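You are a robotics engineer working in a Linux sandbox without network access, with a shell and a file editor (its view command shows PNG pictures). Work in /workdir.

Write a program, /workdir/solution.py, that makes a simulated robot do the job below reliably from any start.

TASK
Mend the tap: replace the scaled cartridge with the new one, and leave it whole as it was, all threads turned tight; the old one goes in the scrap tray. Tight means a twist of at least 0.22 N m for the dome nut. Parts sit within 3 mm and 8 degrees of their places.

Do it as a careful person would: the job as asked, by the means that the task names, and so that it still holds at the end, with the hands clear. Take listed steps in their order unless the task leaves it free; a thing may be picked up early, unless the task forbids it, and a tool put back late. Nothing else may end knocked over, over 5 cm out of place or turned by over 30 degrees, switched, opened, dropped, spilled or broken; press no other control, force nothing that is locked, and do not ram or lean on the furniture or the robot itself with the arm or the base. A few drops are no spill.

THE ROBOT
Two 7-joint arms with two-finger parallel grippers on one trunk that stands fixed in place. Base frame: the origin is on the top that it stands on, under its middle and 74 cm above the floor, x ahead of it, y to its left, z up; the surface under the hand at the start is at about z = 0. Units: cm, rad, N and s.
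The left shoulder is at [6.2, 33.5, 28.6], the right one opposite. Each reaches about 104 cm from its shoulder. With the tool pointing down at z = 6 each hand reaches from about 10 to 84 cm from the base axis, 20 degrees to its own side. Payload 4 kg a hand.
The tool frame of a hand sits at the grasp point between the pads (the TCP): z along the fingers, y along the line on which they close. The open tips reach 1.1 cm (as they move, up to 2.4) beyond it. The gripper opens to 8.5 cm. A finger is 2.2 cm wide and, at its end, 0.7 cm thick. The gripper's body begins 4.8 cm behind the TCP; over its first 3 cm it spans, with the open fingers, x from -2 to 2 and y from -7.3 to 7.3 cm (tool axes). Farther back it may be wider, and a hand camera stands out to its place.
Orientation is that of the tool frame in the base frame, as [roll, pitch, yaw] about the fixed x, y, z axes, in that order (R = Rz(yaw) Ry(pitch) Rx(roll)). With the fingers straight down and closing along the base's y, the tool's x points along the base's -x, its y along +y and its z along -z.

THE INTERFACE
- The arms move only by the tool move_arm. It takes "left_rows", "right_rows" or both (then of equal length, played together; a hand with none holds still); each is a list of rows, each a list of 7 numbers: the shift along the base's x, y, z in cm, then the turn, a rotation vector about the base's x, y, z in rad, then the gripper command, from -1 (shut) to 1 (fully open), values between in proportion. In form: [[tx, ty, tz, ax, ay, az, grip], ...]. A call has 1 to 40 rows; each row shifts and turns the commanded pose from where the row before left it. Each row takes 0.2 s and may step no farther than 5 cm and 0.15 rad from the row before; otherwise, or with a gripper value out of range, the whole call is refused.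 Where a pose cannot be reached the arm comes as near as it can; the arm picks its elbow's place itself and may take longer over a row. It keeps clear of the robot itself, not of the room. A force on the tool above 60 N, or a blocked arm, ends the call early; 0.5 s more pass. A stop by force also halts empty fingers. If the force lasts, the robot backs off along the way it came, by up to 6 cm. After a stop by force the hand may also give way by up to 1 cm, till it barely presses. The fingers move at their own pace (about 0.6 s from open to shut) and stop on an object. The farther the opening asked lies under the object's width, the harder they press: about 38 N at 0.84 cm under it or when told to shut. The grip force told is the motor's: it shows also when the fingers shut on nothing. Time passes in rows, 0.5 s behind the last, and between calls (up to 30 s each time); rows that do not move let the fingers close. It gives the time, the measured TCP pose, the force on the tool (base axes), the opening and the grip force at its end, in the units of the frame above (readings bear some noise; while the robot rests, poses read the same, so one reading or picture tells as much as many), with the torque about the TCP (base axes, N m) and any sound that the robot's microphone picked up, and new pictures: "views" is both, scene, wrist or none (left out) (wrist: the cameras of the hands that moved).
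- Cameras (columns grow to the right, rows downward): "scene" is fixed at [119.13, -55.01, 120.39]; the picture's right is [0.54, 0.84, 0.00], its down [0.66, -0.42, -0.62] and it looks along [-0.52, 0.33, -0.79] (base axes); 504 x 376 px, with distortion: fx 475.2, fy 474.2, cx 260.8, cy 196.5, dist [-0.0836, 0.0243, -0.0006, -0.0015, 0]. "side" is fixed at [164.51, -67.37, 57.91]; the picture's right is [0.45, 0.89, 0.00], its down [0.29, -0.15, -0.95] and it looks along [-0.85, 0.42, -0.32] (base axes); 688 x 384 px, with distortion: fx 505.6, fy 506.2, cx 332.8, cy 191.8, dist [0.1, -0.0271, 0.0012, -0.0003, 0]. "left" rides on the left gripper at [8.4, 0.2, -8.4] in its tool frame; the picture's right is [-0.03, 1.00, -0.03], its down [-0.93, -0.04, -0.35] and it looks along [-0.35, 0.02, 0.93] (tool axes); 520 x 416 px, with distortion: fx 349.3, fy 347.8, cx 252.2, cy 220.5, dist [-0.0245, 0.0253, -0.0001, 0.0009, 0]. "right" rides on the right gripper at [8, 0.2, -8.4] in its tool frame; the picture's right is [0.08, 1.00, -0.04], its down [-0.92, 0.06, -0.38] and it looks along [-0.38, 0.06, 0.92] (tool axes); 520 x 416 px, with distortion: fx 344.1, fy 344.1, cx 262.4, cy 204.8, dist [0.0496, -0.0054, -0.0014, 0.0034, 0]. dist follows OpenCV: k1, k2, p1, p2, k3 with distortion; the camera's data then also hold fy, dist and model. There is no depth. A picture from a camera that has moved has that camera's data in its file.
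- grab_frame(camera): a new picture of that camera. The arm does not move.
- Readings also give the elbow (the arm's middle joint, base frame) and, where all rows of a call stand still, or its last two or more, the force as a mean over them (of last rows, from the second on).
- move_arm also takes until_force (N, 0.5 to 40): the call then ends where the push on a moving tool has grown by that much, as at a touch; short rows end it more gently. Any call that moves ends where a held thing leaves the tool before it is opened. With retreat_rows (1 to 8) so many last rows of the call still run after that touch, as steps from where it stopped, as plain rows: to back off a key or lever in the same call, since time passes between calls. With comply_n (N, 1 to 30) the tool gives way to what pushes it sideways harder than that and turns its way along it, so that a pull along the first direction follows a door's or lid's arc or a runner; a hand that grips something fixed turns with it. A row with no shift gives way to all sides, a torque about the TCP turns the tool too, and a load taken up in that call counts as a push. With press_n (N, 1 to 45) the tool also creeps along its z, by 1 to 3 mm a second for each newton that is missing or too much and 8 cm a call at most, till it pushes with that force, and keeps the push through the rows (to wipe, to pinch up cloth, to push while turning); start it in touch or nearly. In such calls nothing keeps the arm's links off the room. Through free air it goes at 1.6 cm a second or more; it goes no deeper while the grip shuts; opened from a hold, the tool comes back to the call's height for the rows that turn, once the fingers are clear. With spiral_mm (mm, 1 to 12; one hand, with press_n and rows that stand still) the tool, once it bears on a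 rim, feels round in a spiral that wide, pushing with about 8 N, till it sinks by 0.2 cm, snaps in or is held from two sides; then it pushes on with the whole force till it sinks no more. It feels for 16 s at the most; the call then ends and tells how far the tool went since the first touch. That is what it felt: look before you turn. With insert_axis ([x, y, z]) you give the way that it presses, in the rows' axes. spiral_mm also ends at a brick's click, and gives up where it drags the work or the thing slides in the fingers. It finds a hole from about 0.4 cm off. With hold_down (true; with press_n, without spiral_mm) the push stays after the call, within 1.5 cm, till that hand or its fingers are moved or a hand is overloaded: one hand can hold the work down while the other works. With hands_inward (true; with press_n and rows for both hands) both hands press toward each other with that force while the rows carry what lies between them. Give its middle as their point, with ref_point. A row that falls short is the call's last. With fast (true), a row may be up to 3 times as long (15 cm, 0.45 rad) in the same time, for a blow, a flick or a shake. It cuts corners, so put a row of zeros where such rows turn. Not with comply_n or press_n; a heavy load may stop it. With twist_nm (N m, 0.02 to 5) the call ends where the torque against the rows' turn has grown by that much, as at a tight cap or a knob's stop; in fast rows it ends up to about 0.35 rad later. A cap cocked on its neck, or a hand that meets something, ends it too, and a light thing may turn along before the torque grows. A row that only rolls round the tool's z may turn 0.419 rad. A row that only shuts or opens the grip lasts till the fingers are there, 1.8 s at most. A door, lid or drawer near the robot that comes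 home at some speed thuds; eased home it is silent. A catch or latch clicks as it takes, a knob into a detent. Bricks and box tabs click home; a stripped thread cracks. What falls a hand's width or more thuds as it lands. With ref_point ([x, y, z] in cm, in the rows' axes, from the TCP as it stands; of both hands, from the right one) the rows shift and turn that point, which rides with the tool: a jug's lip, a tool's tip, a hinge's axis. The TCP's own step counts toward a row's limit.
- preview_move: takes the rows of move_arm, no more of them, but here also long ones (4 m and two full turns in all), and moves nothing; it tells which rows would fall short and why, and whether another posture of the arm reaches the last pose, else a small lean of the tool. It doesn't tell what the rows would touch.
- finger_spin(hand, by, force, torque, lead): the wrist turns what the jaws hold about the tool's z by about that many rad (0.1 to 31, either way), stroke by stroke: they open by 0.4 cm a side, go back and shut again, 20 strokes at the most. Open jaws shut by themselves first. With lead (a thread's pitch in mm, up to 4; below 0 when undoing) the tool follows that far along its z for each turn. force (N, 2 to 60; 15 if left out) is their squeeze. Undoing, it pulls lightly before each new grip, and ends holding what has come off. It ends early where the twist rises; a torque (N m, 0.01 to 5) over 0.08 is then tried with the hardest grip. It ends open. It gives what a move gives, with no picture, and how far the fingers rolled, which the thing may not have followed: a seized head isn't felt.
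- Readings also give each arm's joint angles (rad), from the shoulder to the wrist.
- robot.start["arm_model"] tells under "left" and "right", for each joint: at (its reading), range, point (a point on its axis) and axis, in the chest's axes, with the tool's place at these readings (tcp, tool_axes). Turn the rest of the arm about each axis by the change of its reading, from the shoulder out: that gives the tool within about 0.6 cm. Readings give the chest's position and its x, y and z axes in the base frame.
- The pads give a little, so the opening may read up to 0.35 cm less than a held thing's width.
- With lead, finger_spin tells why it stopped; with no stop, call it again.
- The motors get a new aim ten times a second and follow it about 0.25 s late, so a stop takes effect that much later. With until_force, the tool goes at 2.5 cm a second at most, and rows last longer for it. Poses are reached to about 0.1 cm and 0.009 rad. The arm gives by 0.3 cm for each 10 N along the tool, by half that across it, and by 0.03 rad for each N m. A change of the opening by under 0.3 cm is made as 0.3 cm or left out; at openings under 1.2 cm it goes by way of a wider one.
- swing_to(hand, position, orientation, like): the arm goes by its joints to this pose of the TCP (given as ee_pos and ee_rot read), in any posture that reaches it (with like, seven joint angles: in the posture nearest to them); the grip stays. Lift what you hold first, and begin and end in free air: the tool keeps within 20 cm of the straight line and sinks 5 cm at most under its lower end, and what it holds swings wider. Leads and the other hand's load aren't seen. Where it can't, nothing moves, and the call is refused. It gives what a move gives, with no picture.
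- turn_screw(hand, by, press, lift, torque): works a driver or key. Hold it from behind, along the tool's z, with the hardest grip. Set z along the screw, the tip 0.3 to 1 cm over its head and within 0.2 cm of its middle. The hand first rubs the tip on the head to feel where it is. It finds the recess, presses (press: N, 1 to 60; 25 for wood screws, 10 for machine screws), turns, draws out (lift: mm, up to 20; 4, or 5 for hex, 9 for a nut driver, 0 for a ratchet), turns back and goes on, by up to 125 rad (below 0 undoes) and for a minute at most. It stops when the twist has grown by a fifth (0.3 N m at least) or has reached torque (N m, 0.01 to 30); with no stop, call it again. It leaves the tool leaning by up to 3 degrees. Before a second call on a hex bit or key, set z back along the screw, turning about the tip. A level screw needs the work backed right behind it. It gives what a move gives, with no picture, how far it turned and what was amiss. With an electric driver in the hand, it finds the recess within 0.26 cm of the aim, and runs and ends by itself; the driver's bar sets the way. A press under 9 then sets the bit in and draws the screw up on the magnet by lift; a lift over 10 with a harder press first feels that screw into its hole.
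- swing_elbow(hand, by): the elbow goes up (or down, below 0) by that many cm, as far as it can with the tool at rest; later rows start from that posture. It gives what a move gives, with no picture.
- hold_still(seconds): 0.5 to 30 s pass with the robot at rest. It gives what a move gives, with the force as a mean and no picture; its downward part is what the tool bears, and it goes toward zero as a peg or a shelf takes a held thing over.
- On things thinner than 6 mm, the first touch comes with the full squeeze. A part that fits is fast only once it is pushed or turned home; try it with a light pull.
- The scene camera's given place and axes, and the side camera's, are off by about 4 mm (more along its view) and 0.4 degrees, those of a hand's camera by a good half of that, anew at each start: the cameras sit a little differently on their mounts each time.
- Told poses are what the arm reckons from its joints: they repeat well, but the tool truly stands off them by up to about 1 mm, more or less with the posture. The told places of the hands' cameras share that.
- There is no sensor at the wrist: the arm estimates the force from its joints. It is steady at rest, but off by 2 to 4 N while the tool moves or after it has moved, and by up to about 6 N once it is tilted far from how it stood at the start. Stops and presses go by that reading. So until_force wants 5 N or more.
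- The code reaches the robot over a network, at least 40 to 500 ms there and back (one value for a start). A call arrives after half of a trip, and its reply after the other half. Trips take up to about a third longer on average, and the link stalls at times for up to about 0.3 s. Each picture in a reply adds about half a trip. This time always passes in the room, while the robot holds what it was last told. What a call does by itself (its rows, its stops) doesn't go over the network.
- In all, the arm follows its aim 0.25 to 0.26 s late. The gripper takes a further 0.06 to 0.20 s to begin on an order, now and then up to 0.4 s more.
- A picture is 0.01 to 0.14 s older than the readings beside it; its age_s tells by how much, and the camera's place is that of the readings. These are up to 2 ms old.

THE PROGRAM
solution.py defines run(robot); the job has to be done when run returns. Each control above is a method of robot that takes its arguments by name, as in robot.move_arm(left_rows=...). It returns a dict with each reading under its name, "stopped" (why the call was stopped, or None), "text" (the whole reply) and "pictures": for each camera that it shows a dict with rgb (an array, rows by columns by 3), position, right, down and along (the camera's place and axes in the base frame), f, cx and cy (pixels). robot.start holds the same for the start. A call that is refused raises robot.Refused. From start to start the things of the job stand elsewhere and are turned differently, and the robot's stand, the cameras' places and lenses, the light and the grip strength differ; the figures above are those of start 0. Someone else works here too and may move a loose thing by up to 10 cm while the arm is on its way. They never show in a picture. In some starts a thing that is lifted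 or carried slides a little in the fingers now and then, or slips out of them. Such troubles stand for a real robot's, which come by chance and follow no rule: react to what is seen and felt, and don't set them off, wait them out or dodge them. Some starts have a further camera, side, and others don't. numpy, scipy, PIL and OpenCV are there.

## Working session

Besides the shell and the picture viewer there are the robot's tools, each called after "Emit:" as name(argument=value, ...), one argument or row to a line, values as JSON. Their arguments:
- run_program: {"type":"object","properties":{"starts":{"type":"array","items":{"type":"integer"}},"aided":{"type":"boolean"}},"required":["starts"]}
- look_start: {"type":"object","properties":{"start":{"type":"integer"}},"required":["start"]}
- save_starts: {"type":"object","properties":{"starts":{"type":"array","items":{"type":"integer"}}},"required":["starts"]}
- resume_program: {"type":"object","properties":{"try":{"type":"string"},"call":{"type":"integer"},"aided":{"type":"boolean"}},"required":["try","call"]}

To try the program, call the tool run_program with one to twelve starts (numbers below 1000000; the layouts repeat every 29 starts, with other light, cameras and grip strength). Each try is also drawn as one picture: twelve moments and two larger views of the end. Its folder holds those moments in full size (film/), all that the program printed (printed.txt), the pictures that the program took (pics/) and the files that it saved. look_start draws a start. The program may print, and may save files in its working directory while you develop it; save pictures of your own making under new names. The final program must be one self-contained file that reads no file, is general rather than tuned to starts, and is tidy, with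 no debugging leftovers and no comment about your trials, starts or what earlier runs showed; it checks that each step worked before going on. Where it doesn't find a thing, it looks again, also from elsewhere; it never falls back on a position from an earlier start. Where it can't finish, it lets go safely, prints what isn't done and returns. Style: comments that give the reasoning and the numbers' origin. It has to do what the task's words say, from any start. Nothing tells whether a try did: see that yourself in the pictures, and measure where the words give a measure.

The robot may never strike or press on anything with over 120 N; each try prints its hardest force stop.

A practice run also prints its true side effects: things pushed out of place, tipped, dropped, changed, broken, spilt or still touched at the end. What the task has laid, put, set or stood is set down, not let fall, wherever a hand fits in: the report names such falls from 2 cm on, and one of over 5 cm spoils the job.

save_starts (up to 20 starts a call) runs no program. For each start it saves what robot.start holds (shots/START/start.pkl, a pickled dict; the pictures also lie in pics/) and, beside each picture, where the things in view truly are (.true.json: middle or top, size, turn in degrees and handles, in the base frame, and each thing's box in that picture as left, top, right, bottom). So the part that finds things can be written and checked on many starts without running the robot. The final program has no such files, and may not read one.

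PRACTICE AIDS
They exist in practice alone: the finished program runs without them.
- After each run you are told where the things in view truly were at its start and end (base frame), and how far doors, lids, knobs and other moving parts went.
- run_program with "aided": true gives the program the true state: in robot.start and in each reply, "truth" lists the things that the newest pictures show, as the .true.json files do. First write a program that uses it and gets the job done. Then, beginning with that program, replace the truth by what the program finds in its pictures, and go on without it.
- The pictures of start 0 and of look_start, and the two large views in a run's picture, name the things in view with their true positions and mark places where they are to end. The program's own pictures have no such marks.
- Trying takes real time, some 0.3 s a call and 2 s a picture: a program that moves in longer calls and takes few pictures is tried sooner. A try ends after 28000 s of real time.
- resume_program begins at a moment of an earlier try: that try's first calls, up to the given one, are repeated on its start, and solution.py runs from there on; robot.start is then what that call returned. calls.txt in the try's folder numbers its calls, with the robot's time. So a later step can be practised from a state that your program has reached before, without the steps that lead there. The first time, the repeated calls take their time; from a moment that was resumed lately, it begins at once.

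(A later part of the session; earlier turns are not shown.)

```bash
cd /workdir && cat src/a_head.py src/c_arm.py
```

```text
"""Mend the mixer tap: change its scaled cartridge for the new one.

One arm works while the other holds the loose tap down. The lever is pulled off, the dome nut
unscrewed, and the old cartridge drawn out and set in the tray; then the new cartridge, the nut and
the lever go back on. Places come from laying the parts' outlines on the edges in the hands'
pictures. Each step is checked by touch, by the jaws' opening or by another look, and a part that
falls is sought, set upright and taken again.

Lengths are in cm, angles in rad, forces in N and twists in N m.
"""
import contextlib
import functools
import itertools

import cv2
import numpy as np
from scipy.spatial.distance import cdist
from scipy.spatial.transform import Rotation

UP = np.array([0.0, 0.0, 1.0])
DEG = np.pi / 180


class Failed(Exception):
    """A step did not work; the message says what was seen or felt."""


class OutOfReach(Failed):
    """The arm came only as near to a pose as it could."""


# ---------------------------------------------------------------- geometry

def turn(vector):
    return Rotation.from_rotvec(vector).as_matrix()


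def turn_z(angle):
    return turn(angle * UP)


def heading(angle):
    return np.stack([np.cos(angle), np.sin(angle), np.zeros_like(angle)], axis=-1)


def bearing(vector):
    return np.arctan2(vector[1], vector[0])


def wrap(angle):
    return (angle + np.pi) % (2 * np.pi) - np.pi


def flat_distance(a, b):
    return np.linalg.norm((np.asarray(a) - b)[..., :2], axis=-1)


def at_height(point, z):
    return np.array([point[0], point[1], z])


class Pose:
    """A place with its axes as columns. Called with its own points, it gives base-frame ones."""

    def __init__(self, origin, axes):
        self.origin, self.axes = np.array(origin, float), axes

    def __call__(self, points):
        return self.origin + np.asarray(points) @ self.axes.T

    def __mul__(self, other):
        return Pose(self(other.origin), self.axes @ other.axes)

    def inverse(self):
        return Pose(-self.origin @ self.axes, self.axes.T)

    def moved(self, shift, spin=(0, 0, 0)):
        return Pose(self.origin + shift, turn(spin) @ self.axes)

    @property
    def yaw(self):
        return bearing(self.axes[:, 0])

    @property
    def tilt(self):
        return np.arccos(np.clip(self.axes[2, 2], -1, 1))


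def tool_axes(roll, lean=0.0, lean_to=0.0):
    """Fingers down and the camera toward `roll`; then the wrist leans toward `lean_to`."""
    return turn(lean * heading(lean_to + np.pi / 2)) @ turn_z(roll) @ np.diag([1.0, -1.0, -1.0])


def balls(start, end, radius):
    """A rod as rows of (x, y, z, radius)."""
    count = int(np.linalg.norm(np.subtract(end, start)) / radius) + 2
    return np.c_[np.linspace(start, end, count), np.full(count, radius)]


def gap(first, second):
    """The least distance between two sets of balls."""
    return (cdist(first[:, :3], second[:, :3]) - first[:, 3:] - second[:, 3]).min()


# ---------------------------------------------------------------- the arms

OPEN = 8.5  # the jaws' widest opening
TRUNK = balls([0, 0, 0], [-12, 0, 90], 5.0)  # the post between the arms
# Kept from the lower and upper joint limits; the elbow stays bent enough to be steered.
JOINT_RESERVE = np.array([[0.2, 0.1, 0, 0.45, 0.2, 0.1, 0.15], [0.2, 0.1, 0, 0.08, 0.2, 0.1, 0.15]])


class Arm:
    """One arm. Rows go on from the commanded pose, not the measured one, so both are kept."""

    def __init__(self, robot, side):
        self.robot, self.side = robot, side
        model = robot.start["arm_model"][side]
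        joints = np.array(model["point"]) + robot.start["chest position"]
        tcp = np.array(model["tcp"]) + robot.start["chest position"]
        self.shoulder = at_height(joints[0], joints[1][2])
        self.upper, self.fore, self.hand = np.linalg.norm(
            np.diff([joints[1], joints[3], joints[5], tcp], axis=0), axis=1)
        mirror = np.sign(model["axis"][0][2])
        self.signs = np.array([mirror, 1, -mirror, 1, -mirror, 1, -mirror])
        self.limits = np.array(model["range"]).T
        self.mount = np.zeros(6)
        self.read(robot.start)
        self.aim, self.tare = self.pose, self.force
        self.opening = min(self.width, OPEN)

    def read(self, reply):
        self.reply = reply
        self.pose = Pose(reply[self.side + "_ee_pos"],
                         Rotation.from_euler("xyz", reply[self.side + "_ee_rot"]).as_matrix())
        self.force = np.array(reply[self.side + "_force"], float)
        self.twist = reply[self.side + "_wrist_torque"][2]
        self.width = reply[self.side + "_grip_width"]
        self.joints = np.array(reply[self.side + "_joint angles"], float)

    def picture(self):
        """A view from this hand, with its camera's place corrected and its fingers masked."""
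        view = View(self.robot.grab_frame(camera=self.side)["pictures"][self.side])
        view.remount(self.mount)
        for piece in fingers(self.width):
            view.hide(self.pose(piece))
        return view

    # What the arm can reach

    def outward(self, point):
        """The direction of a point from the shoulder."""
        return bearing(point - self.shoulder)

    def posture(self, pose):
        """Joint angles for a pose, with the elbow straight above the line from shoulder to wrist."""
        span = pose([0, 0, -self.hand]) - self.shoulder
        length, azimuth = np.linalg.norm(span), bearing(span)
        cosine = (length ** 2 - self.upper ** 2 - self.fore ** 2) / (2 * self.upper * self.fore)
        bend = np.arccos(np.clip(cosine, -1, 1))
        pitch = np.arccos(span[2] / length) - np.arctan2(
            self.fore * np.sin(bend), self.upper + self.fore * np.cos(bend))
        wrist = (turn_z(azimuth) @ turn([0, pitch + bend, 0])).T @ pose.axes @ turn_z(np.pi)
        hand = np.array([bearing(wrist[:, 2]), np.arccos(np.clip(wrist[2, 2], -1, 1)),
                         bearing(wrist[2] * [-1, 1, 1])])
        if abs(hand[0]) > 2.0:  # the flipped wrist gives the same pose with less twist
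            hand = hand * [1, -1, 1] + [np.pi, 0, np.pi]
        return self.signs * wrap(np.array([azimuth, pitch, 0, bend, *hand]))

    def forward(self, angles):
        """The elbow, the wrist and the tool's pose at some joint angles."""
        angles = self.signs * angles
        upper = Rotation.from_euler("ZYZ", angles[:3]).as_matrix()
        fore = upper @ turn([0, angles[3], 0])
        tool = fore @ Rotation.from_euler("ZYZ", angles[4:] + [0, 0, np.pi]).as_matrix()
        elbow = self.shoulder + self.upper * upper[:, 2]
        wrist = elbow + self.fore * fore[:, 2]
        return elbow, wrist, Pose(wrist + self.hand * tool[:, 2], tool)

    def room(self, *poses):
        """The least room (rad) that the joints have in these poses; below 0 is out of reach.
        The wrist must not come near straight or flip from one pose to the next either."""
        angles = np.array([self.posture(pose) for pose in poses])
        return min((angles - self.limits[0] - JOINT_RESERVE[0]).min(),
                   (self.limits[1] - angles - JOINT_RESERVE[1]).min(),
                   np.abs(angles[:, 5]).min() - 0.3, 1.5 - np.ptp(angles[:, 4]))

    def pointing(self, point, back, top, roll=None, least_lean=0):
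        """The most upright pose that points at `point` from `back` away and can withdraw to the
        height `top`. Leaning reaches what is too near or too far. None if nothing does."""
        out = self.outward(point)
        for lean in sorted(range(-45, 46, 3), key=abs):
            axes = tool_axes(out if roll is None else roll, lean * DEG, out)
            pose = Pose(point - back * axes[:, 2], axes)
            if abs(lean) >= least_lean and self.room(pose, withdrawn(pose, top)) > 0:
                return pose
        return None

    def strength(self, pose):
        """The upward pull (N) that is left once the shoulder (36 N m) and the wrist (8.3 N m)
        bear the arm's own weight, taken as 20, 21 and 9 N at the elbow, the wrist and the tool."""
        elbow, wrist, _ = self.forward(self.posture(pose))
        reaches = flat_distance([elbow, wrist, pose.origin], self.shoulder)
        return min((3600 - reaches @ [20, 21, 9]) / reaches[2],
                   830 / max(flat_distance(wrist, pose.origin), 1) - 9)

    def links(self, pose):
        """The arm down to the middle of the hand, as balls; its tubes are about 10 cm thick."""
        elbow, wrist, _ = self.forward(self.posture(pose))
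        corners = [at_height(self.shoulder, 0), self.shoulder, elbow, wrist, pose([0, 0, -20])]
        return np.vstack([balls(a, b, 5.0) for a, b in zip(corners, corners[1:])])

    def body(self, pose):
        return np.vstack([self.links(pose), hand_balls(pose)])

    # Moves

    def step(self, shift=(0, 0, 0), spin=(0, 0, 0), stride=2.0, turn_stride=0.14, **options):
        """Shift and turn the tool evenly, by so much in a row at most; gives the reply."""
        count = max(np.linalg.norm(shift) / stride, np.linalg.norm(spin) / turn_stride)
        count = int(np.clip(np.ceil(count), 1, 40))
        # The robot drops steps under 0.1 mm, so the running sum is what gets rounded.
        parts = np.diff(np.round(np.linspace(0, shift, count + 1), 2), axis=0)
        grip = 2 * self.opening / OPEN - 1
        rows = [[float(value) for value in (*part, *np.divide(spin, count), grip)] for part in parts]
        reply = self.robot.move_arm(**{self.side + "_rows": rows}, **options)
        self.read(reply)
        stopped, short = reply["stopped"], "out of reach" in reply["text"]
        self.aim = self.pose if stopped or short else self.aim.moved(parts.sum(0), spin)
        if stopped and (not options or "left the tool" in stopped):
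            raise Failed(f"the {self.side} arm was stopped: {stopped}")
        if short and not options:
            raise OutOfReach(f"the {self.side} arm does not reach where it should")
        return reply

    def move(self, pose, **options):
        spin = Rotation.from_matrix(pose.axes @ self.aim.axes.T).as_rotvec()
        return self.step(pose.origin - self.aim.origin, spin, **options)

    def feel(self, pose, force=7, stride=0.25):
        """Creep to a pose; True if something was touched first. The force is off by up to 4 N."""
        self.tare = self.force
        return bool(self.move(pose, stride=stride, until_force=force)["stopped"])

    def bear(self, force):
        """Press straight down on what has just been felt; True if it snapped in.
        The arm springs sideways as it is loaded, which would slide the tap. Moving along the
        unwanted force, by a little less than the arm gives (20 N a cm), takes that out."""
        snapped = False
        for _ in range(14):
            excess = self.force - self.tare - force * UP
            if np.abs(excess).max() < 3:
                break
            snapped |= "snap" in self.step(np.clip(excess / 23, -0.6, 0.6), stride=0.3)["text"]
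        if self.force[2] - self.tare[2] < force - 10:
            raise Failed(f"nothing bears the {self.side} hand's push")
        return snapped

    def draw(self, height, axis, keyed):
        """Draw what is held straight up out of a bore. It would jam if the hand were let spring
        aside and tilt under the load, so each small step takes that back. Twisting it to and fro
        about `axis` halves the pull; up to the height `keyed` its key leaves little play for that."""
        start, tare, twist = self.pose, self.force, 0.0
        for count in range(40):
            risen = self.pose.origin[2] - start.origin[2]
            if risen > height:
                return
            tilt = Rotation.from_matrix(turn_z(twist) @ start.axes @ self.pose.axes.T).as_rotvec()
            more = (-1) ** count * (8 if risen > keyed else 1.5) * DEG - twist
            # An aim more than 2.3 cm ahead (41 N) would count as a blocked arm.
            up = min(0.3, 2.3 - (self.aim.origin[2] - self.pose.origin[2]))
            aside = (self.force - tare) / 30 + np.cross(more * UP, self.pose.origin - axis)
            self.step(at_height(aside, up), at_height(0.7 * tilt, more), stride=0.2, turn_stride=0.05)
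            twist += more
            note('draw', self.pose.origin[2] - start.origin[2], (self.force - tare).round())
        raise Failed(f"the {self.side} hand's pull does not free it")

    def jaws(self, opening):
        self.opening = float(np.clip(opening, 0, OPEN))
        self.step()

    def grip(self, width):
        """Shut the jaws, which now and then are slow; False if they end at another width."""
        self.jaws(0)
        if self.width > width + 0.15:
            self.step()
        return abs(self.width - width) < 0.4

    def swing(self, pose):
        """Go by the joints into the posture that the planning assumes."""
        reply = self.robot.swing_to(
            hand=self.side, position=pose.origin.tolist(), like=self.posture(pose).tolist(),
            orientation=Rotation.from_matrix(pose.axes).as_euler("xyz").tolist())
        self.read(reply)
        self.aim = self.pose if reply["stopped"] else pose
        if reply["stopped"]:
            raise Failed(f"the {self.side} arm was stopped: {reply['stopped']}")

    def way(self, start, pose, hop):
        """Poses on the joints' way from some angles to a pose, at the height of its higher end."""
        goal, level = self.posture(pose), max(self.forward(start)[2].origin[2], pose.origin[2])
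        hops = int(np.abs(goal - start)[:6].max() / hop) + 1
        poses = [self.forward(angles)[2] for angles in np.linspace(start, goal, hops + 1)[1:-1]]
        return [Pose(at_height(via.origin, level), via.axes) for via in poses]

    def raise_elbow(self):
        """The elbow wanders sideways while the hand rolls, which uses up the joints' room."""
        if abs(self.joints[2]) > 0.4:
            self.read(self.robot.swing_elbow(hand=self.side, by=30))
            self.aim = self.pose

    def travel(self, pose):
        """Swing to a pose in free air, in hops that are too short to sag."""
        self.raise_elbow()
        roll = (self.posture(pose)[6] - self.joints[6]) * self.signs[6]
        if abs(roll) > 0.6 and self.aim.axes[2, 2] < -0.9:  # rows roll the hand sooner than a swing
            with contextlib.suppress(OutOfReach):
                self.step(spin=roll * self.aim.axes[:, 2], turn_stride=0.25)
        for via in self.way(self.joints, pose, 0.5):
            if self.room(via) > -0.05:
                with contextlib.suppress(self.robot.Refused):  # too near the other arm
                    self.swing(via)
        try:
            self.swing(pose)
        except self.robot.Refused:
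            self.move(pose, turn_stride=0.07)

    @property
    def resting(self):
        """High over the table and folded to its own side, out of the other arm's way."""
        azimuth = np.copysign(60 * DEG, self.shoulder[1])
        return Pose(at_height(self.shoulder + 32 * heading(azimuth), 40), tool_axes(azimuth))


def withdrawn(pose, z):
    """The pose moved back along the fingers to the height z."""
    return Pose(pose([0, 0, (z - pose.origin[2]) / pose.axes[2, 2]]), pose.axes)


def pinch(point, axes, width):
    """The pose in which the tips end at a point; a leaning tool has its pads' lower corners there."""
    dip = axes[2, 0]
    return Pose(point + 0.3 * abs(dip) * UP - axes @ [-np.clip(3 * dip, -0.8, 0.8), 0, finger_tips(width)], axes)


def finger_balls(pose, width):
    """The two fingers at some opening, more closely than hand_balls has them."""
    tips = finger_tips(width)
    return np.vstack([balls(pose([x, side * (width / 2 + 0.35), tips - 0.4]),
                            pose([x, side * (width / 2 + 1.5), tips - 4]), 0.45)
                      for side in (-1, 1) for x in (-0.7, 0.7)])


def hand_balls(pose):
    """Fingers, knuckles, palm and camera, from the gripper's given sizes."""
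    rods = [([0, -2.5, 0], [0, 2.5, 0], 2.0), ([0, -5, -6], [0, 5, -6], 2.3),
            ([-1, 0, -11], [0, 0, -20], 5.0), ([8, 0, -10], [6, 0, -14], 3.3)]
    return np.vstack([balls(pose(a), pose(b), radius) for a, b, radius in rods])
```

```bash
cd /workdir && cat src/s_shape.py src/b_view.py src/d_find.py src/e_fit.py
```

```text
# ---------------------------------------------------------------- the parts

def box(x0, x1, half_width, z0, z1):
    return np.array(list(itertools.product((x0, x1), (-half_width, half_width), (z0, z1))), float)


def lathe(*rings):
    """A round solid from its (radius, height) pairs."""
    return np.vstack([radius * heading(np.arange(0, 360, 9) * DEG) + z * UP for radius, z in rings])


def raised(shape, z):
    return [(piece + z * UP, crisp) for piece, crisp in shape]


# A shape is a list of convex pieces, each as (corners, crisp). Later pieces hide earlier ones. Only
# crisp ones give edges: a chrome wall mirrors what is round it and so shows none. The sizes are
# measured on the tap; all of them grow or shrink together by some percent, which is fitted as
# `scale`. Each origin is on the column's axis at the thing's foot, with x toward the spout.
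LEVER_FOOT, NUT_FOOT, CARTRIDGE_FOOT = 12.8, 9.45, 7.87  # heights in the whole tap
# The granite slab and its top face; the flange, the spout and the column.
SLAB = [(box(-7.0, 10.7, 5.6, 0, 2.8), True), (box(-7.0, 10.7, 5.6, 2.8, 2.8), True),
        (lathe((3.1, 3), (3.1, 3.5)), False),
        (box(0, 10.7, 1.3, 5, 8.5), False), (lathe((2.6, 3), (2.6, 11)), False)]
NECK = [(lathe((2.08, 10.7)), True), (lathe((1.76, 10.7)), True)]  # the open column's rim
# The hub, the arm, the hub's top, and its red and blue dots.
LEVER = [(lathe((1.82, 0), (1.82, 2.2)), False), (box(0, 7.45, 0.72, 2.33, 2.33), True),
         (lathe((1.63, 2.38)), True),
         (lathe((0.22, 2.38)) + [0.37, 0.38, 0], True), (lathe((0.22, 2.38)) + [0.37, -0.38, 0], True)]
# The dome and the hole in it.
NUT = [(lathe((2.42, 0), (2.42, 1.47), (2.36, 1.9), (1.95, 2.4), (1.52, 2.8)), True),
       (lathe((1.2, 2.8)), True)]
# The body, the key, the collar and the square stem, each followed by its top face.
CARTRIDGE = [(lathe((1.64, 0.1), (1.64, 3.2)), True), (lathe((1.64, 3.2)), True),
             (box(1.64, 1.9, 0.27, 2.4, 3.2), True), (box(1.1, 1.9, 0.27, 3.2, 3.2), True),
             (lathe((1.1, 3.2), (1.1, 4.68)), True), (lathe((1.07, 4.7)), True),
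             (box(-0.41, 0.41, 0.41, 4.7, 6.32), True), (box(-0.4, 0.4, 0.4, 6.32, 6.32), True)]
WHOLE_TAP = SLAB + [(lathe((2.6, 11), (1.8, 15)), False)] + raised(LEVER, LEVER_FOOT)

# How else each part comes to rest after a fall: its axes then, and what shows of it.
# The nut's flank slopes by 53 degrees, so it can lie on that too.
ON_BACK, ON_SIDE, ON_DOME = (turn([tilt * DEG, 0, 0]) for tilt in (180, 90, 127))
LEVER_UNDERSIDE = [(box(0, 7.45, 0.72, 1.85, 1.85), True), LEVER[0], (lathe((1.76, 0)), True),
                   (box(-0.42, 0.42, 0.42, 0, 0), True)]
LEVER_PROFILE = [(box(0, 7.45, 0.68, 1.85, 2.33), True), (lathe((1.8, 0.05), (1.8, 2.25)), True)]
# On its side the lever rolls on till its tip, 8 degrees down, meets the table.
# With its hub on the slab's edge and its tip on the table, it leans by about 45 degrees.
LEVER_RESTS = [(ON_BACK, LEVER_UNDERSIDE), (turn([0, 45 * DEG, 0]), LEVER_PROFILE[1:] + LEVER[1:])] + [
    (turn([0, 8 * DEG, 0]) @ side, LEVER_PROFILE) for side in (ON_SIDE, ON_SIDE.T)]
NUT_UNDERSIDE = [NUT[0], (lathe((2.42, 0)), True), (lathe((2.1, 0)), True)]
NUT_RESTS = [(ON_BACK, NUT_UNDERSIDE), (ON_SIDE, NUT[:1]), (ON_DOME, NUT_UNDERSIDE)]
CARTRIDGE_RESTS = [(ON_SIDE, [(lathe((0.5, 4.7), (0.5, 6.32)), True), CARTRIDGE[4], CARTRIDGE[0]])]


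def standing(shape, scale, spot, axes):
    """The pose in which a shape, turned so, touches the level of a spot with its foot over it."""
    return Pose(spot - scale * min((piece @ axes[2]).min() for piece, _ in shape) * UP, axes)


def finger_tips(width):
    """How far the tips stand beyond the TCP; they swing back as the jaws open."""
    return np.interp(width, [0, 4.9, 7, 8.5], [2.4, 2.2, 1.75, 1.1])


def fingers(width):
    """The two fingers with their links, in the tool's frame."""
    tips = finger_tips(width)
    return [piece + [0, side * (width / 2 + piece[:, 1].max()), tips] for side in (-1, 1)
            for piece in (box(-1.15, 1.15, 0.45, -3.9, 0), box(-1.3, 1.3, 0.9, -3.9, -2),
                          box(-1.5, 1.5, 1.6, -6, -3.2))]


# ---------------------------------------------------------------- pictures

class View:
    """A picture with its camera: `axes` holds right, down and along as columns."""

    def __init__(self, picture):
        self.rgb = cv2.GaussianBlur(np.asarray(picture["rgb"], np.float32), (0, 0), 0.6)
        self.position = np.array(picture["position"], float)
        self.axes = np.array([picture["right"], picture["down"], picture["along"]], float).T
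        self.focal = np.array([picture["f"], picture.get("fy", picture["f"])], float)
        self.centre = np.array([picture["cx"], picture["cy"]], float)
        self.dist = np.array(picture.get("dist", np.zeros(5)), float)
        self.clear = np.ones(self.rgb.shape[:2], np.float32)  # 0 where the fingers are in the way
        # Colours are judged by ratios, which shadows and exposure leave alone; what is added
        # keeps the grain of dark pixels out of them.
        red, green, blue = np.moveaxis(np.log(self.rgb + 12), 2, 0)
        self.redness, self.blueness = red - green, blue - red
        # For edges, shade counts as much as light, and hue more than brightness.
        tones = 170 * np.log(self.rgb + 40)
        self.tones = 2.5 * tones - 1.5 * tones.mean(axis=2, keepdims=True)

    def slopes(self):
        """How the tones change along the rows and down the columns."""
        smooth = cv2.GaussianBlur(self.tones, (0, 0), 1.0)
        return [cv2.Sobel(smooth, -1, *order) / 4 for order in ((1, 0), (0, 1))]

    def project(self, points, mount=None):
        """Pixels of points. `mount` shifts and turns the camera, in its own axes."""
        local = (points - self.position) @ self.axes
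        if mount is not None:
            local = (local - mount[:3]) @ turn(mount[3:])
        depth = np.maximum(local[..., 2], 1e-3)
        x, y = local[..., 0] / depth, local[..., 1] / depth
        k1, k2, p1, p2, k3 = self.dist
        r2 = np.minimum(x * x + y * y, 2.0)  # the lens model folds back far outside the picture
        gain = 1 + r2 * (k1 + r2 * (k2 + r2 * k3)) + 2 * np.clip(p1 * y + p2 * x, -0.1, 0.1)
        return np.stack([x * gain + p2 * r2, y * gain + p1 * r2], axis=-1) * self.focal + self.centre

    def unproject(self, pixels, z):
        """Where the rays through pixels meet the level z."""
        flat = (np.reshape(pixels, (-1, 1, 2)) - self.centre) / self.focal
        flat = cv2.undistortPoints(flat, np.eye(3), self.dist)[:, 0]
        rays = np.c_[flat, np.ones(len(flat))] @ self.axes.T
        return self.position + rays * ((z - self.position[2]) / np.minimum(rays[:, 2:], -1e-3))

    def remount(self, mount):
        self.position, self.axes = self.position + self.axes @ mount[:3], self.axes @ turn(mount[3:])

    def hide(self, points):
        pixels = np.clip(self.project(points), -5000, 5000).astype(np.int32).reshape(-1, 2)
        cv2.fillConvexPoly(self.clear, cv2.convexHull(pixels), 0)


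def sample(image, pixels):
    """Values of an image at a 2-d array of pixels; 0 outside."""
    return cv2.remap(np.asarray(image, np.float32), pixels.astype(np.float32), None, cv2.INTER_LINEAR)


# ---------------------------------------------------------------- finding things roughly

CELL = 0.5  # of the maps of the table


def table_grid(z):
    """Points over all that the arms reach."""
    x, y = np.meshgrid(np.arange(-10, 105, CELL), np.arange(-75, 75, CELL))
    return np.dstack([x, y, np.full_like(x, z)])


def blobs(view, mask, z):
    """For each patch of a mask, as if it lay at the level z: middle, sides, and if it is cut off."""
    mask = (mask & (view.clear > 0)).astype(np.uint8)
    rim = cv2.erode(view.clear, np.ones((5, 5)), borderValue=0) == 0
    for contour in cv2.findContours(mask, cv2.RETR_EXTERNAL, cv2.CHAIN_APPROX_NONE)[0]:
        if len(contour) >= 12:
            outline = view.unproject(contour, z)[:, :2].astype(np.float32)
            middle, sides, _ = cv2.minAreaRect(outline)
            yield at_height(middle, z), sorted(sides), rim[contour[:, 0, 1], contour[:, 0, 0]].any()


def see_cartridge(view, table, limits=(0.45, 0.3)):
    """Blue patches of the cartridge's size: its body is 3.3 wide and looks up to 9 long."""
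    for limit in limits:
        found = [middle for middle, (narrow, wide), _ in blobs(view, view.blueness > limit, table + 2.3)
                 if 1.8 < narrow < 5.5 and 2.8 < wide < 11]
        if found:
            return found
    return []


def key_direction(view, foot, scale):
    """The key is the one patch on the cartridge's shoulder that is not blue. Where the collar
    hides it, the collar is that patch, which is right within 30 degrees."""
    angles = np.arange(0, 360, 2) * DEG
    rings = np.multiply.outer([1.3, 1.4, 1.5], heading(angles)) + 3.2 * UP
    blue = sample(view.blueness, view.project(foot + scale * rings)).mean(axis=0)
    return angles[sum(np.roll(blue, step) for step in range(-5, 6)).argmin()]


def see_tray(view, table):
    """Red squares of the tray's size (13 cm). The wood is reddish too and glare whitens the tray,
    so several limits are tried. One that is cut off counts if all its sides still show."""
    for limit in (0.85, 0.7, 0.55, 0.4, 0.3):
        found = [middle for middle, (narrow, wide), cut in blobs(view, view.redness > limit, table + 1.8)
                 if 11 < narrow and wide < 17.5 and wide - narrow < (1.2 if cut else 3)]
        if found:
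            return found
    return []


def agreed(sightings):
    """Places in reach, those first that most views agree on. What is not on the table scatters."""
    left = np.array([point for point in sightings if np.linalg.norm(point) < 105]).reshape(-1, 3)
    places = []
    while len(left):
        near = cdist(left, left) < 2.5
        best = near[near.sum(axis=1).argmax()]
        places.append((left[best].mean(axis=0), best.sum()))
        left = left[~best]
    return places


def speckle(view):
    """1 where the picture is grainy in every direction, as granite is and wood is not."""
    light = np.log(view.rgb.mean(axis=2) + 25)
    grain = np.sqrt(np.maximum(cv2.cornerMinEigenVal(light, 5), 0))
    return np.clip(cv2.medianBlur(grain, 5) / 0.02 - 0.6, 0, 1)


def find_slab(views):
    """How well the granite slab (about 19 by 12) stands out, its middle and its long direction.
    Only its outer 3 cm count, as the tap hides the rest."""
    grid = table_grid(3.0)
    total = count = 0
    for view in views:
        pixels = view.project(grid)
        # Glare says nothing either way.
        seen = view.clear * (cv2.blur(view.rgb.min(axis=2), (5, 5)) < 235)
        total, count = total + sample(speckle(view) * seen, pixels), count + sample(seen, pixels)
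    grainy = total / (count + 0.7)
    offsets = np.dstack(np.meshgrid(*[np.arange(-28, 29) * CELL] * 2))
    best = (-1.0, None, None)
    for yaw in np.arange(0, 180, 3) * DEG:
        beyond = (np.abs(offsets @ turn_z(yaw)[:2, :2]) - [9.4, 6.0]).max(axis=2)
        inside, border = (beyond < 0) & (beyond > -3), (beyond > 0) & (beyond < 2.5)
        match = cv2.filter2D(grainy, -1, inside / inside.sum() - border / border.sum())
        if match.max() > best[0]:
            best = (match.max(), grid.reshape(-1, 3)[match.argmax()], yaw)
    return best


def busy_places(views, spots, count):
    """The spots with the most edges round them, no two of them close together."""
    total = seen = 0
    for view in views:
        slope = sum(np.linalg.norm(slope, axis=2) for slope in view.slopes)
        clear = cv2.erode(view.clear, np.ones((9, 9)))
        pixels = view.project(spots + 1.5 * UP)[None]
        total = total + sample(cv2.blur((slope > 30) * clear, (31, 31)), pixels)[0]
        seen = seen + sample(clear, pixels)[0]
    busy, places = total / (seen + 1), []
    for _ in range(min(count, len(spots))):
        places.append(spots[busy.argmax()])
        busy[flat_distance(spots, places[-1]) < 2.9] = -1
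    return places


def bare_wood(view, probes):
    """Where a view shows bare table. Its colour is learnt at probes, most of which lie on it."""
    tint = cv2.blur(np.dstack([view.redness, view.blueness]), (5, 5))
    pixels = view.project(probes)[None]
    tints = sample(tint, pixels)[sample(view.clear, pixels) > 0.99]
    # Wood is the warmer half of what is there, and clearly warmer than granite, paper or tiles.
    tints = tints[tints[:, 1] < min(-0.25, np.median(tints[:, 1]) + 0.05)] if len(tints) else tints
    if len(tints) < 0.1 * len(probes):
        return np.zeros_like(view.clear)
    wood = np.median(tints, axis=0)
    return view.clear * (np.linalg.norm(tint - wood, axis=2) < 0.3 * np.linalg.norm(wood))


def depth(mask):
    """How far (cm) each cell of a map lies inside a mask."""
    return np.minimum(cv2.distanceTransform(mask, cv2.DIST_L2, 5), 1000) * CELL


class Table:
    """A map of the bare table, and of what else stands on it besides the job's own things."""

    def __init__(self, views, things):
        grid = table_grid(0.0)
        self.corner = grid[0, 0, :2]
        ring = heading(np.arange(0, 360, 10) * DEG)
        probes = np.vstack([middle + radius * ring for middle, _ in things for radius in (11, 14)])
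        votes = sum(sample(bare_wood(view, probes), view.project(grid)) for view in views)
        # A tall thing hides other table in each view; three views of the wood make a cell bare.
        bare = cv2.medianBlur((votes > 2.5).astype(np.uint8), 5)
        self.bare = depth(bare) - depth(1 - bare)
        # Holes in the table's outline may be tall, as the leaflet is; outside it is free air.
        holes = np.zeros_like(bare)
        contours = cv2.findContours(bare, cv2.RETR_EXTERNAL, cv2.CHAIN_APPROX_SIMPLE)[0]
        if contours:
            cv2.fillConvexPoly(holes, cv2.convexHull(max(contours, key=cv2.contourArea)), 1)
        holes[votes > 1.5] = 0
        for middle, radius in things:
            holes[flat_distance(grid, middle) < radius] = 0
        holes = cv2.morphologyEx(holes, cv2.MORPH_OPEN, np.ones((9, 9)))
        self.open = depth(1 - holes) - depth(holes)

    def at(self, image, points):
        return sample(image, (np.reshape(points, (1, -1, 3))[..., :2] - self.corner) / CELL)[0]

    def bare_radius(self, points):
        return self.at(self.bare, points)

    def gap(self, body, slope=0.0):
        """How far the balls that hang under the leaflet's height (27 cm) are from tall things,
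        whose faces are taken to lean away by `slope`."""
        gaps = self.at(self.open, body[:, :3]) + slope * body[:, 2] - body[:, 3]
        return gaps[body[:, 2] - body[:, 3] < 28].min(initial=np.inf)

# ---------------------------------------------------------------- fitting outlines

def outline(view, shape, pose, scale, masked=True):
    """Points on the visible edges of a shape, 2 px apart, with their normals in the picture."""
    points, normals = [np.zeros((0, 3))], [np.zeros((0, 2))]
    clear = cv2.erode(np.maximum(view.clear, not masked), np.ones((7, 7)), borderValue=0)
    for piece, crisp in reversed(shape):
        pixels = view.project(pose(piece * scale))
        ring = cv2.convexHull(pixels.astype(np.float32), returnPoints=False).ravel()
        ring = np.r_[ring, ring[0]]
        sides = np.diff(pixels[ring], axis=0)
        lengths = np.linalg.norm(sides, axis=1) + 1e-9
        run = np.r_[0, np.cumsum(lengths)]
        marks = np.arange(1, min(run[-1], 4000), 2)
        if crisp and len(marks):
            side = np.searchsorted(run, marks) - 1
            edge = np.stack([np.interp(marks, run, column) for column in piece[ring].T], axis=1)
            seen = sample(clear, view.project(pose(edge * scale))[None])[0] > 0.99
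            points.append(edge[seen])
            normals.append((sides / lengths[:, None])[side[seen], ::-1] * [1, -1])
        # A piece hides those before it in the list, but not an edge that it shares with them.
        cover = np.zeros_like(clear)
        cv2.fillConvexPoly(cover, np.clip(pixels[ring], -5000, 5000).round().astype(np.int32), 1)
        clear *= 1 - cv2.erode(cover, np.ones((3, 3)))
    return np.vstack(points), np.vstack(normals)


def edges_across(view, pixels, normals, span):
    """Offsets (px) and strengths (0 to 1) of the edges that lie along each normal."""
    steps = np.arange(-span - 2, span + 3)
    colours = sample(view.tones, pixels[:, None] + steps[:, None] * normals[:, None])
    # Averaging along the outline keeps a true edge and evens out the granite's grain.
    colours = cv2.blur(colours, (1, 7))
    slope = np.linalg.norm(colours[:, 2:] - colours[:, :-2], axis=2)
    before, here, after = slope[:, :-2], slope[:, 1:-1], slope[:, 2:]
    peak = (here > before) & (here >= after)
    offsets = steps[2:-2] + peak * (after - before) / np.maximum(4 * here - 2 * (before + after), 1e-6)
    return offsets, peak * here ** 2 / (here ** 2 + 30.0 ** 2)  # a step of a fifth in brightness counts half


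class Fit:
    """Lays a shape's outline on the edges in some views.

    `slack` tells how far each unknown may be off: shift (3, cm), turn (3, rad), scale, and the
    camera's shift and turn on its bracket (6). `search` is how far off (cm) an edge may lie.
    `score` is the share of the outline that found an edge. `closure` is that share in the
    direction where it is least, so a chance fit along another thing's straight edge lacks it.
    `shown` is the share of the outline that nothing hides.
    """

    def __init__(self, views, shape, pose, scale, slack, search, frame=np.eye(3)):
        self.views, self.shape, self.first, self.first_scale = views, shape, pose, scale
        self.slack, self.frame = np.r_[slack, np.zeros(13 - len(slack))], frame
        self.unknowns = np.zeros(13)
        for distance in (search, search / 2, 0.1):
            self.refine(distance)
        self.pose, self.scale, self.mount = self.state(self.unknowns)
        seen, whole = (sum(len(outline(view, shape, self.pose, self.scale, masked)[0]) for view in views)
                       for masked in (True, False))
        self.shown = seen / max(whole, 1)

    def state(self, unknowns):
        change = unknowns * self.slack
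        pose = self.first.moved(self.frame @ change[:3], self.frame @ change[3:6])
        return pose, self.first_scale + change[6], change[7:]

    def pixels(self, view, points, unknowns):
        pose, scale, mount = self.state(unknowns)
        return view.project(pose(points * scale), mount)

    def refine(self, distance):
        """One round of least squares on the edges that lie within `distance` of the outline."""
        pose, scale, _ = self.state(self.unknowns)
        per_cm = np.mean([view.focal[0] / np.linalg.norm(pose.origin - view.position)
                          for view in self.views])
        span, rows = int(distance * per_cm) + 3, []
        for view in self.views:
            points, normals = outline(view, self.shape, pose, scale)
            if len(points) < 20:
                continue
            pixels = self.pixels(view, points, self.unknowns)
            slopes = [((self.pixels(view, points, self.unknowns + nudge) - pixels) * normals).sum(1) / 1e-3
                      for nudge in 1e-3 * np.eye(13)]
            rows.append((np.transpose(slopes), *edges_across(view, pixels, normals, span)))
        if not rows:
            self.score = self.closure = 0.0
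            return
        slopes, offsets, strengths = (np.vstack(part) for part in zip(*rows))
        step = np.zeros(13)
        # Each point is drawn to the edges near it; the nearness shrinks till the true one is left.
        for blur in np.geomspace(span / 2, 0.7, 20):
            pulls = strengths * np.exp(-0.5 * ((offsets - (slopes @ step)[:, None]) / blur) ** 2)
            pull = pulls.sum(axis=1) + 1e-9
            # Neighbouring points share their errors, hence the small weight against the slack.
            weighted = slopes.T * (0.1 * pull / (pull + 0.3) / blur ** 2)
            step = np.linalg.solve(weighted @ slopes + np.eye(13),
                                   weighted @ ((pulls * offsets).sum(axis=1) / pull) - self.unknowns)
        self.unknowns, self.score = self.unknowns + step, pull.sum() / (len(pull) + 15)
        facing = np.cos(bearing(slopes.T)[:, None] - np.arange(0, 180, 10) * DEG) ** 2
        self.closure = (pull @ facing / (facing.sum(axis=0) + 8)).min()


def best_fit(fits):
    return max(fits, key=lambda fit: fit.score, default=None)


def scan(views, shape, poses, scale, shifts):
    """Tries a shape at each pose and shift; gives the poses, those on the clearest edges first."""
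    found = []
    for pose in poses:
        edges, shown = np.zeros((2, len(shifts)))
        for view in views:
            points, normals = (part[::2] for part in outline(view, shape, pose, scale, masked=False))
            if len(points) >= 10:
                pixels = view.project(pose(points * scale) + shifts[:, None])
                across = sum(sample(slope, pixels) * part[:, None] for slope, part in zip(view.slopes, normals.T))
                strength = (cv2.blur(across, (4, 1)) ** 2).sum(axis=2)
                seen = sample(view.clear, pixels)
                edges += (seen * strength / (strength + 20.0 ** 2)).sum(axis=1)
                shown += seen.sum(axis=1)
        # A shape that is mostly hidden must not win on the little that shows.
        scores = edges / (shown + 25 * len(views))
        if scores.any():
            found.append((scores.max(), pose.moved(shifts[scores.argmax()])))
    return [pose for _, pose in sorted(found, key=lambda item: -item[0])]


def square(radius, pitch):
    """Level shifts on a grid."""
    ticks = np.arange(-radius, radius + pitch / 2, pitch)
    return np.array(list(itertools.product(ticks, ticks, [0.0])))
```

```bash
cd /workdir && cat src/dev.py src/x_drop.py mkdrop.sh ev.sh sm.sh lg.sh ed.py; ls runs | tail -40; df -h /workdir | tail -1; nproc
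```

```text
# ======================================================= DEV WRAPPER
import pickle, sys, time as _time, traceback
class Proxy:
    def __init__(s,r):
        s.r=r; s.start=dict(r.start); s.Refused=r.Refused; s.n=0; s.last=dict(r.start); s.T={}; s.C={}; s.calls=0; s.upd(r.start); s.log=open('log.txt','w')
        pickle.dump(dict(r.start),open('start.pkl','wb'))
    def upd(s,rep):
        for t in rep.get('truth') or []:
            s.T[t['name']]=t
            if 'centre' in t: s.C[t['name']]=t
    def tr(s,rep):
        o=[]
        for t in rep.get('truth') or []:
            if not any(w in t['name'] for w in('tap body','lever','nut','cartr','tray')): continue
            v=(t.get('centre') or t.get('top'),t.get('yaw'),t.get('tilt')); n=t['name']+str('top' in t)
            if s.__dict__.setdefault('seen',{}).get(n)!=v: o.append('%s %s y%s t%s'%(t['name'].replace('mixer tap ',''),*v))
            s.seen[n]=v
        return ' | '.join(o)
    def __getattr__(s,name):
        f=getattr(s.r,name)
        def g(**k):
            fr=sys._getframe(1); st=[]
            while fr and fr.f_code.co_name not in('run','_run0'):
                if not fr.f_code.co_name.startswith('<'): st.append(fr.f_code.co_name)
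                fr=fr.f_back
            st=st[::-1]; s.calls+=1
            try: rep=f(**k)
            except s.Refused as e:
                print(s.calls,'REFUSED',name,'/'.join(st),str(e)[:300],{a:np.round(b,2).tolist() for a,b in k.items() if a in('position','like')},file=s.log,flush=True); raise
            s.upd(rep); s.last.update(rep)
            h=k.get('hand') or k.get('camera') or ('left' if 'left_rows' in k else 'right')
            tag=''
            if name=='grab_frame':
                tag='%03d_%s'%(s.n,'-'.join([x for x in st if x not in('picture','look','step')][-3:])); s.n+=1
                P=dict(rep['pictures'][h]); P['rgb']=cv2.imencode('.png',np.asarray(P['rgb']))[1]
                pickle.dump(dict(P=P,cam=h,truth=rep.get('truth'),pos=s.last.get(h+'_ee_pos'),rot=s.last.get(h+'_ee_rot'),width=s.last.get(h+'_grip_width')),open(tag+'.pkl','wb'))
                print(s.calls,'PIC',tag,s.tr(rep),file=s.log,flush=True)
            elif h+'_ee_pos' in rep:
                ex=[l[:230] for l in rep['text'].split('\n') if l and not l.startswith(('left_','right_','chest','time_s')) and 'joints allow' not in l and 'as much as was asked; the' not in l and name!='grab_frame']
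                R=Rotation.from_euler('xyz',rep[h+'_ee_rot']).as_matrix()
                print(s.calls,rep['time_s'],'/'.join(st[-3:]),h[0],rep[h+'_ee_pos'],'roll',round(bearing(R[:,0])/DEG,1),'F',rep[h+'_force'],'T',rep[h+'_wrist_torque'][2],'w',rep[h+'_grip_width'],'g',round(rep[h+'_grasp_force']),
                      np.round(rep[h+'_joint angles'],1).tolist() if name!='move_arm' or 'turn_stride' in k or abs(np.sum(k[h+'_rows'],axis=0)[5])>1 else '',{a:b for a,b in k.items() if a in('until_force','press_n','twist_nm','spiral_mm')} or '',tag[:3],ex or '',file=s.log,flush=True)
            return rep
        return g
_run0=run
def run(robot):
    global PX,print
    PX=Proxy(robot); t=_time.process_time()
    try: _run0(PX)
    except Exception: print(traceback.format_exc(),file=PX.log,flush=True); print('CRASH',traceback.format_exc()[-200:])
    print('calls',PX.calls,'pics',PX.n,'cpu',round(_time.process_time()-t))
def note(*a):
    a=[np.round(x,2).tolist() if isinstance(x,(np.ndarray,float,np.floating)) else x for x in a]
    print('##',*a,file=PX.log,flush=True)

def true_pose(part,k):
    t=PX.C.get({'lever':'tap lever','old cartridge':'scaled cartridge'}.get(part.name,part.name))
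    if t is None: return Pose([0,0,0],np.eye(3))
    R=turn_z(t['yaw']*DEG); dx={'lever':2.84,'dome nut':0}.get(part.name,0.13)*k
    P=Pose(at_height(np.array(t['centre'])-dx*R[:,0],t['foot_top_z'][0]),R); P.t=t.get('tilt'); return P
def tap_error(P):
    b=PX.C.get('mixer tap body')
    if b is None: return ''
    k=b['size'][0]/17.7; R=turn_z(b['yaw']*DEG)
    return '%s %.1f'%((P.origin-at_height(b['centre'],b['foot_top_z'][0])+1.85*k*R[:,0]).round(2).tolist(),wrap(P.yaw-b['yaw']*DEG)/DEG)
def off(tool,a,b):
    return '%s %s %s'%(((b.origin-a.origin)@tool.axes).round(2).tolist(),(Rotation.from_matrix(b.axes@a.axes.T).as_rotvec()@tool.axes/DEG).round().astype(int).tolist(),getattr(b,'t',''))
def pull_log(arm,part):
    o=[]; t=arm.force[2]
    for i in range(7):
        rep=arm.step(0.3*UP,stride=0.2); o.append('%.0f%s'%(t-arm.force[2],'p'*('pop' in rep['text'])))
    note('PULL',part.name,*o)

def miss(part,fit,k):
    t=PX.C.get({'lever':'tap lever','old cartridge':'scaled cartridge'}.get(part.name,part.name))
    if not t or not fit: return ''
    c=fit.pose(np.array({'lever':[2.84,0,1.15],'dome nut':[0,0,1.4]}.get(part.name,[.13,0,3.2]))*k)
    return 'MISS %.1f true %s y%s t%s'%(np.linalg.norm(c-t['centre']),t['centre'],t['yaw'],t['tilt'])

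_real=_run0
def _run0(robot):
    if round(robot.start['left_ee_pos'][0],2) not in KEYS: return _real(robot)
    job=Job(robot); rng=np.random.default_rng(int(abs(robot.start['left_ee_pos'][0])*1000)+SEED)
    def attempt(step,t=0):
        job.troubles=t; msgs=[]
        while job.troubles<4:
            try:
                if job.troubles: job.recover()
                step(); return True,msgs
            except (Failed,robot.Refused) as e:
                note('TROUBLE',e); msgs.append('%d:%s'%(PX.calls,str(e)[-45:])); job.troubles+=1
                if 'not to be seen' in str(e): break
        return False,msgs
    if not attempt(job.survey)[0]: return
    plan=[(job.lever,6)] if rng.random()<.5 else [(job.lever,0),(job.nut,3),(job.new,2)]
    for part,n in plan:
        ok,m=attempt(lambda: job.remove(part) if part in job.mounted else job.fetch(part))
        if m: print(part.name,'first',ok,m)
        if not ok: return
        for i in range(n):
            if PX.last['time_s']>950: return
            arm=job.worker; far=rng.choice([6.5,7.5,9]); high=rng.uniform(12,19)
            for _ in range(200):
                h=heading(rng.uniform(0,6.28)); roll=arm.outward(job.tap.origin)+rng.uniform(-2,2)
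                P=Pose(at_height(job.tap.origin+far*h,job.safe),tool_axes(roll,rng.uniform(-.6,.6),roll))
                Q=Pose(at_height(P.origin,high),P.axes)
                if job.table.bare_radius(job.tap.origin+19*h)[0]>0 and arm.room(P,Q)>0 and job.clearance(Q)>0 and gap(part.balls(Q*part.held),job.obstacles())>-.5: break
            else: Q=P
            try: arm.travel(P); arm.move(Q); arm.jaws(arm.width+.5); arm.jaws(0)
            except Failed as e: print('real slip')
            c0,t0=PX.calls,PX.last['time_s']; key={'lever':'tap lever'}.get(part.name,part.name); PX.C.pop(key,None)
            robot.grab_frame(camera='scene'); robot.grab_frame(camera=arm.side); t=PX.C.get(key)
            where=t and (job.tap.inverse()(t['centre']).round(1).tolist(),round(wrap(t['yaw']*DEG-job.tap.yaw)/DEG),t['tilt'])
            note('DROP',part.name,where)
            ok,m=attempt(lambda: job.fetch(part),1)
            print(part.name,c0,far,where,'OK' if ok else 'LOST',round(PX.last['time_s']-t0),m or '')
            if not ok: part.held=None; break
        if part.held is not None: attempt(lambda: job.park(part) if part.held is not None else None)
        elif part is job.lever: plan+=[(job.new,2)]; attempt(lambda:None,1)
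SEED=1
# mkdrop.sh starts... : solution.py = real job, but the drop experiment on these starts
cd /workdir; sh mk.sh; cat src/x_drop.py >> solution.py
python -c "
import sys; from tools import *
print('KEYS=',[round(float(load(int(n))['left_ee_pos'][0]),2) for n in sys.argv[1:]])" "$@" >> solution.py; python -c "import solution"; tail -1 solution.py
# ev.sh run : events
grep "## \(TROUBLE\|search\|retrieve\|drag\|parking\)\|^[0-9].*left the tool" runs/$1/log.txt | sed 's/np.float64//g; s/array//g; s/the [a-z]* arm was stopped.*//; s/  */ /g; s/, /,/g; s/ roll.* w / w /; s/ g [0-9].*//; s/\(\.[0-9][0-9]\)[0-9]*/\1/g' | cut -c1-130 | head -${2:-40}
# sm.sh runprefix : one-line summaries
for r in runs/$1_*; do echo "${r#runs/}: $(grep '## tighten' $r/log.txt | cut -c11-110 | tr -d ',' | tr '\n' ';') up$(grep -c '## do up' $r/log.txt) un$(grep -c '## undo' $r/log.txt) sp$(grep -c '## spiral' $r/log.txt) g $(grep '## gauge' $r/log.txt | tail -4 | awk '{printf "%s ",$NF}')"; awk '/^[0-9]+ /{n=$1; t=$3} /^## tap/{gsub(/[\[\],]/,""); if ($5*$5+$6*$6>0.3) print "    moved at",n,t,$5,$6}' $r/log.txt; done
# lg.sh run from to : log lines between call numbers
awk -v a=$2 -v b=$3 '/^[0-9]+ /{n=$1} n>=a && n<=b' runs/$1/log.txt | sed 's/; the commanded pose is now the measured one/;cmd=meas/; s#/step##; s/  */ /g; s/, /,/g' | cut -c1-${4:-200}
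def sub(fn,a,b,cnt=1):
    fn='/workdir/src/'+fn+'.py'; s=open(fn).read(); assert a in s,(fn,a); open(fn,'w').write(s.replace(a,b,cnt))
def between(fn,a,b,new):
    fn='/workdir/src/'+fn+'.py'; s=open(fn).read(); i=s.index(a); j=s.index(b,i) if b else len(s); open(fn,'w').write(s[:i]+new+s[j:])
033_start27
033_start5
033_start7
033_start9
034_start1015
034_start1016
034_start1017
034_start1018
034_start1019
034_start1021
034_start1022
034_start1023
034_start1026
034_start1030
034_start1032
034_start1034
035_start2006
035_start2010
035_start2011
035_start2013
035_start2014
035_start2015
035_start2017
035_start2019
035_start2021
035_start2022
035_start2023
035_start2024
036_start3011
036_start3012
036_start3013
036_start3014
036_start3015
036_start3016
036_start3017
036_start3018
036_start3021
036_start3026
036_start3033
036_start3037
/dev/vda        252G  7.6G   74G  10% /
2
```

```bash
cd /workdir && for r in runs/034_* runs/036_*; do grep -H "^[0-9].*left the tool" $r/log.txt | sed 's#runs/##; s#/log.txt##; s/ roll.*//' | cut -c1-120; done
```

```text
034_start1019:82 157.0 park/travel/swing l [46.73, 1.95, 20.03]
034_start1022:256 453.2 rise/move/step l [65.68, 33.98, 15.93]
034_start1022:330 576.3 rise/move/step l [55.62, 24.7, 18.32]
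034_start1026:262 593.1 over_tap/travel/step l [71.69, 17.16, 19.97]
034_start1026:298 671.2 over_tap/travel/swing l [66.1, 14.86, 19.99]
034_start1026:408 967.7 rise/move/step l [44.97, 34.59, 20.06]
034_start1026:499 1162.1 rise/move/step l [60.22, 7.01, 13.46]
034_start1034:318 563.9 rise/move/step l [47.41, 21.96, 8.09]
036_start3012:182 439.3 park/travel/swing l [58.57, 27.2, 19.2]
036_start3012:344 788.9 rise/move/step l [59.37, 36.71, 8.84]
036_start3012:425 1022.9 set_down/move/step l [61.12, 25.72, 8.06]
036_start3012:481 1175.5 park/travel/swing l [61.92, 35.35, 19.11]
036_start3018:180 350.9 set_down/move/step l [14.22, -2.67, 4.59]
036_start3018:539 1042.5 over_tap/travel/step l [26.82, -17.44, 19.43]
036_start3018:622 1274.5 over_tap/travel/step l [26.18, -20.61, 19.45]
036_start3021:269 569.6 park/travel/swing l [58.07, -8.47, 19.69]
036_start3021:312 666.3 rise/move/step l [61.7, -9.41, 9.5]
036_start3033:246 507.3 rise/move/step l [18.6, -20.89, 13.86]
036_start3033:338 683.8 rise/move/step l [29.6, -11.01, 12.6]
```

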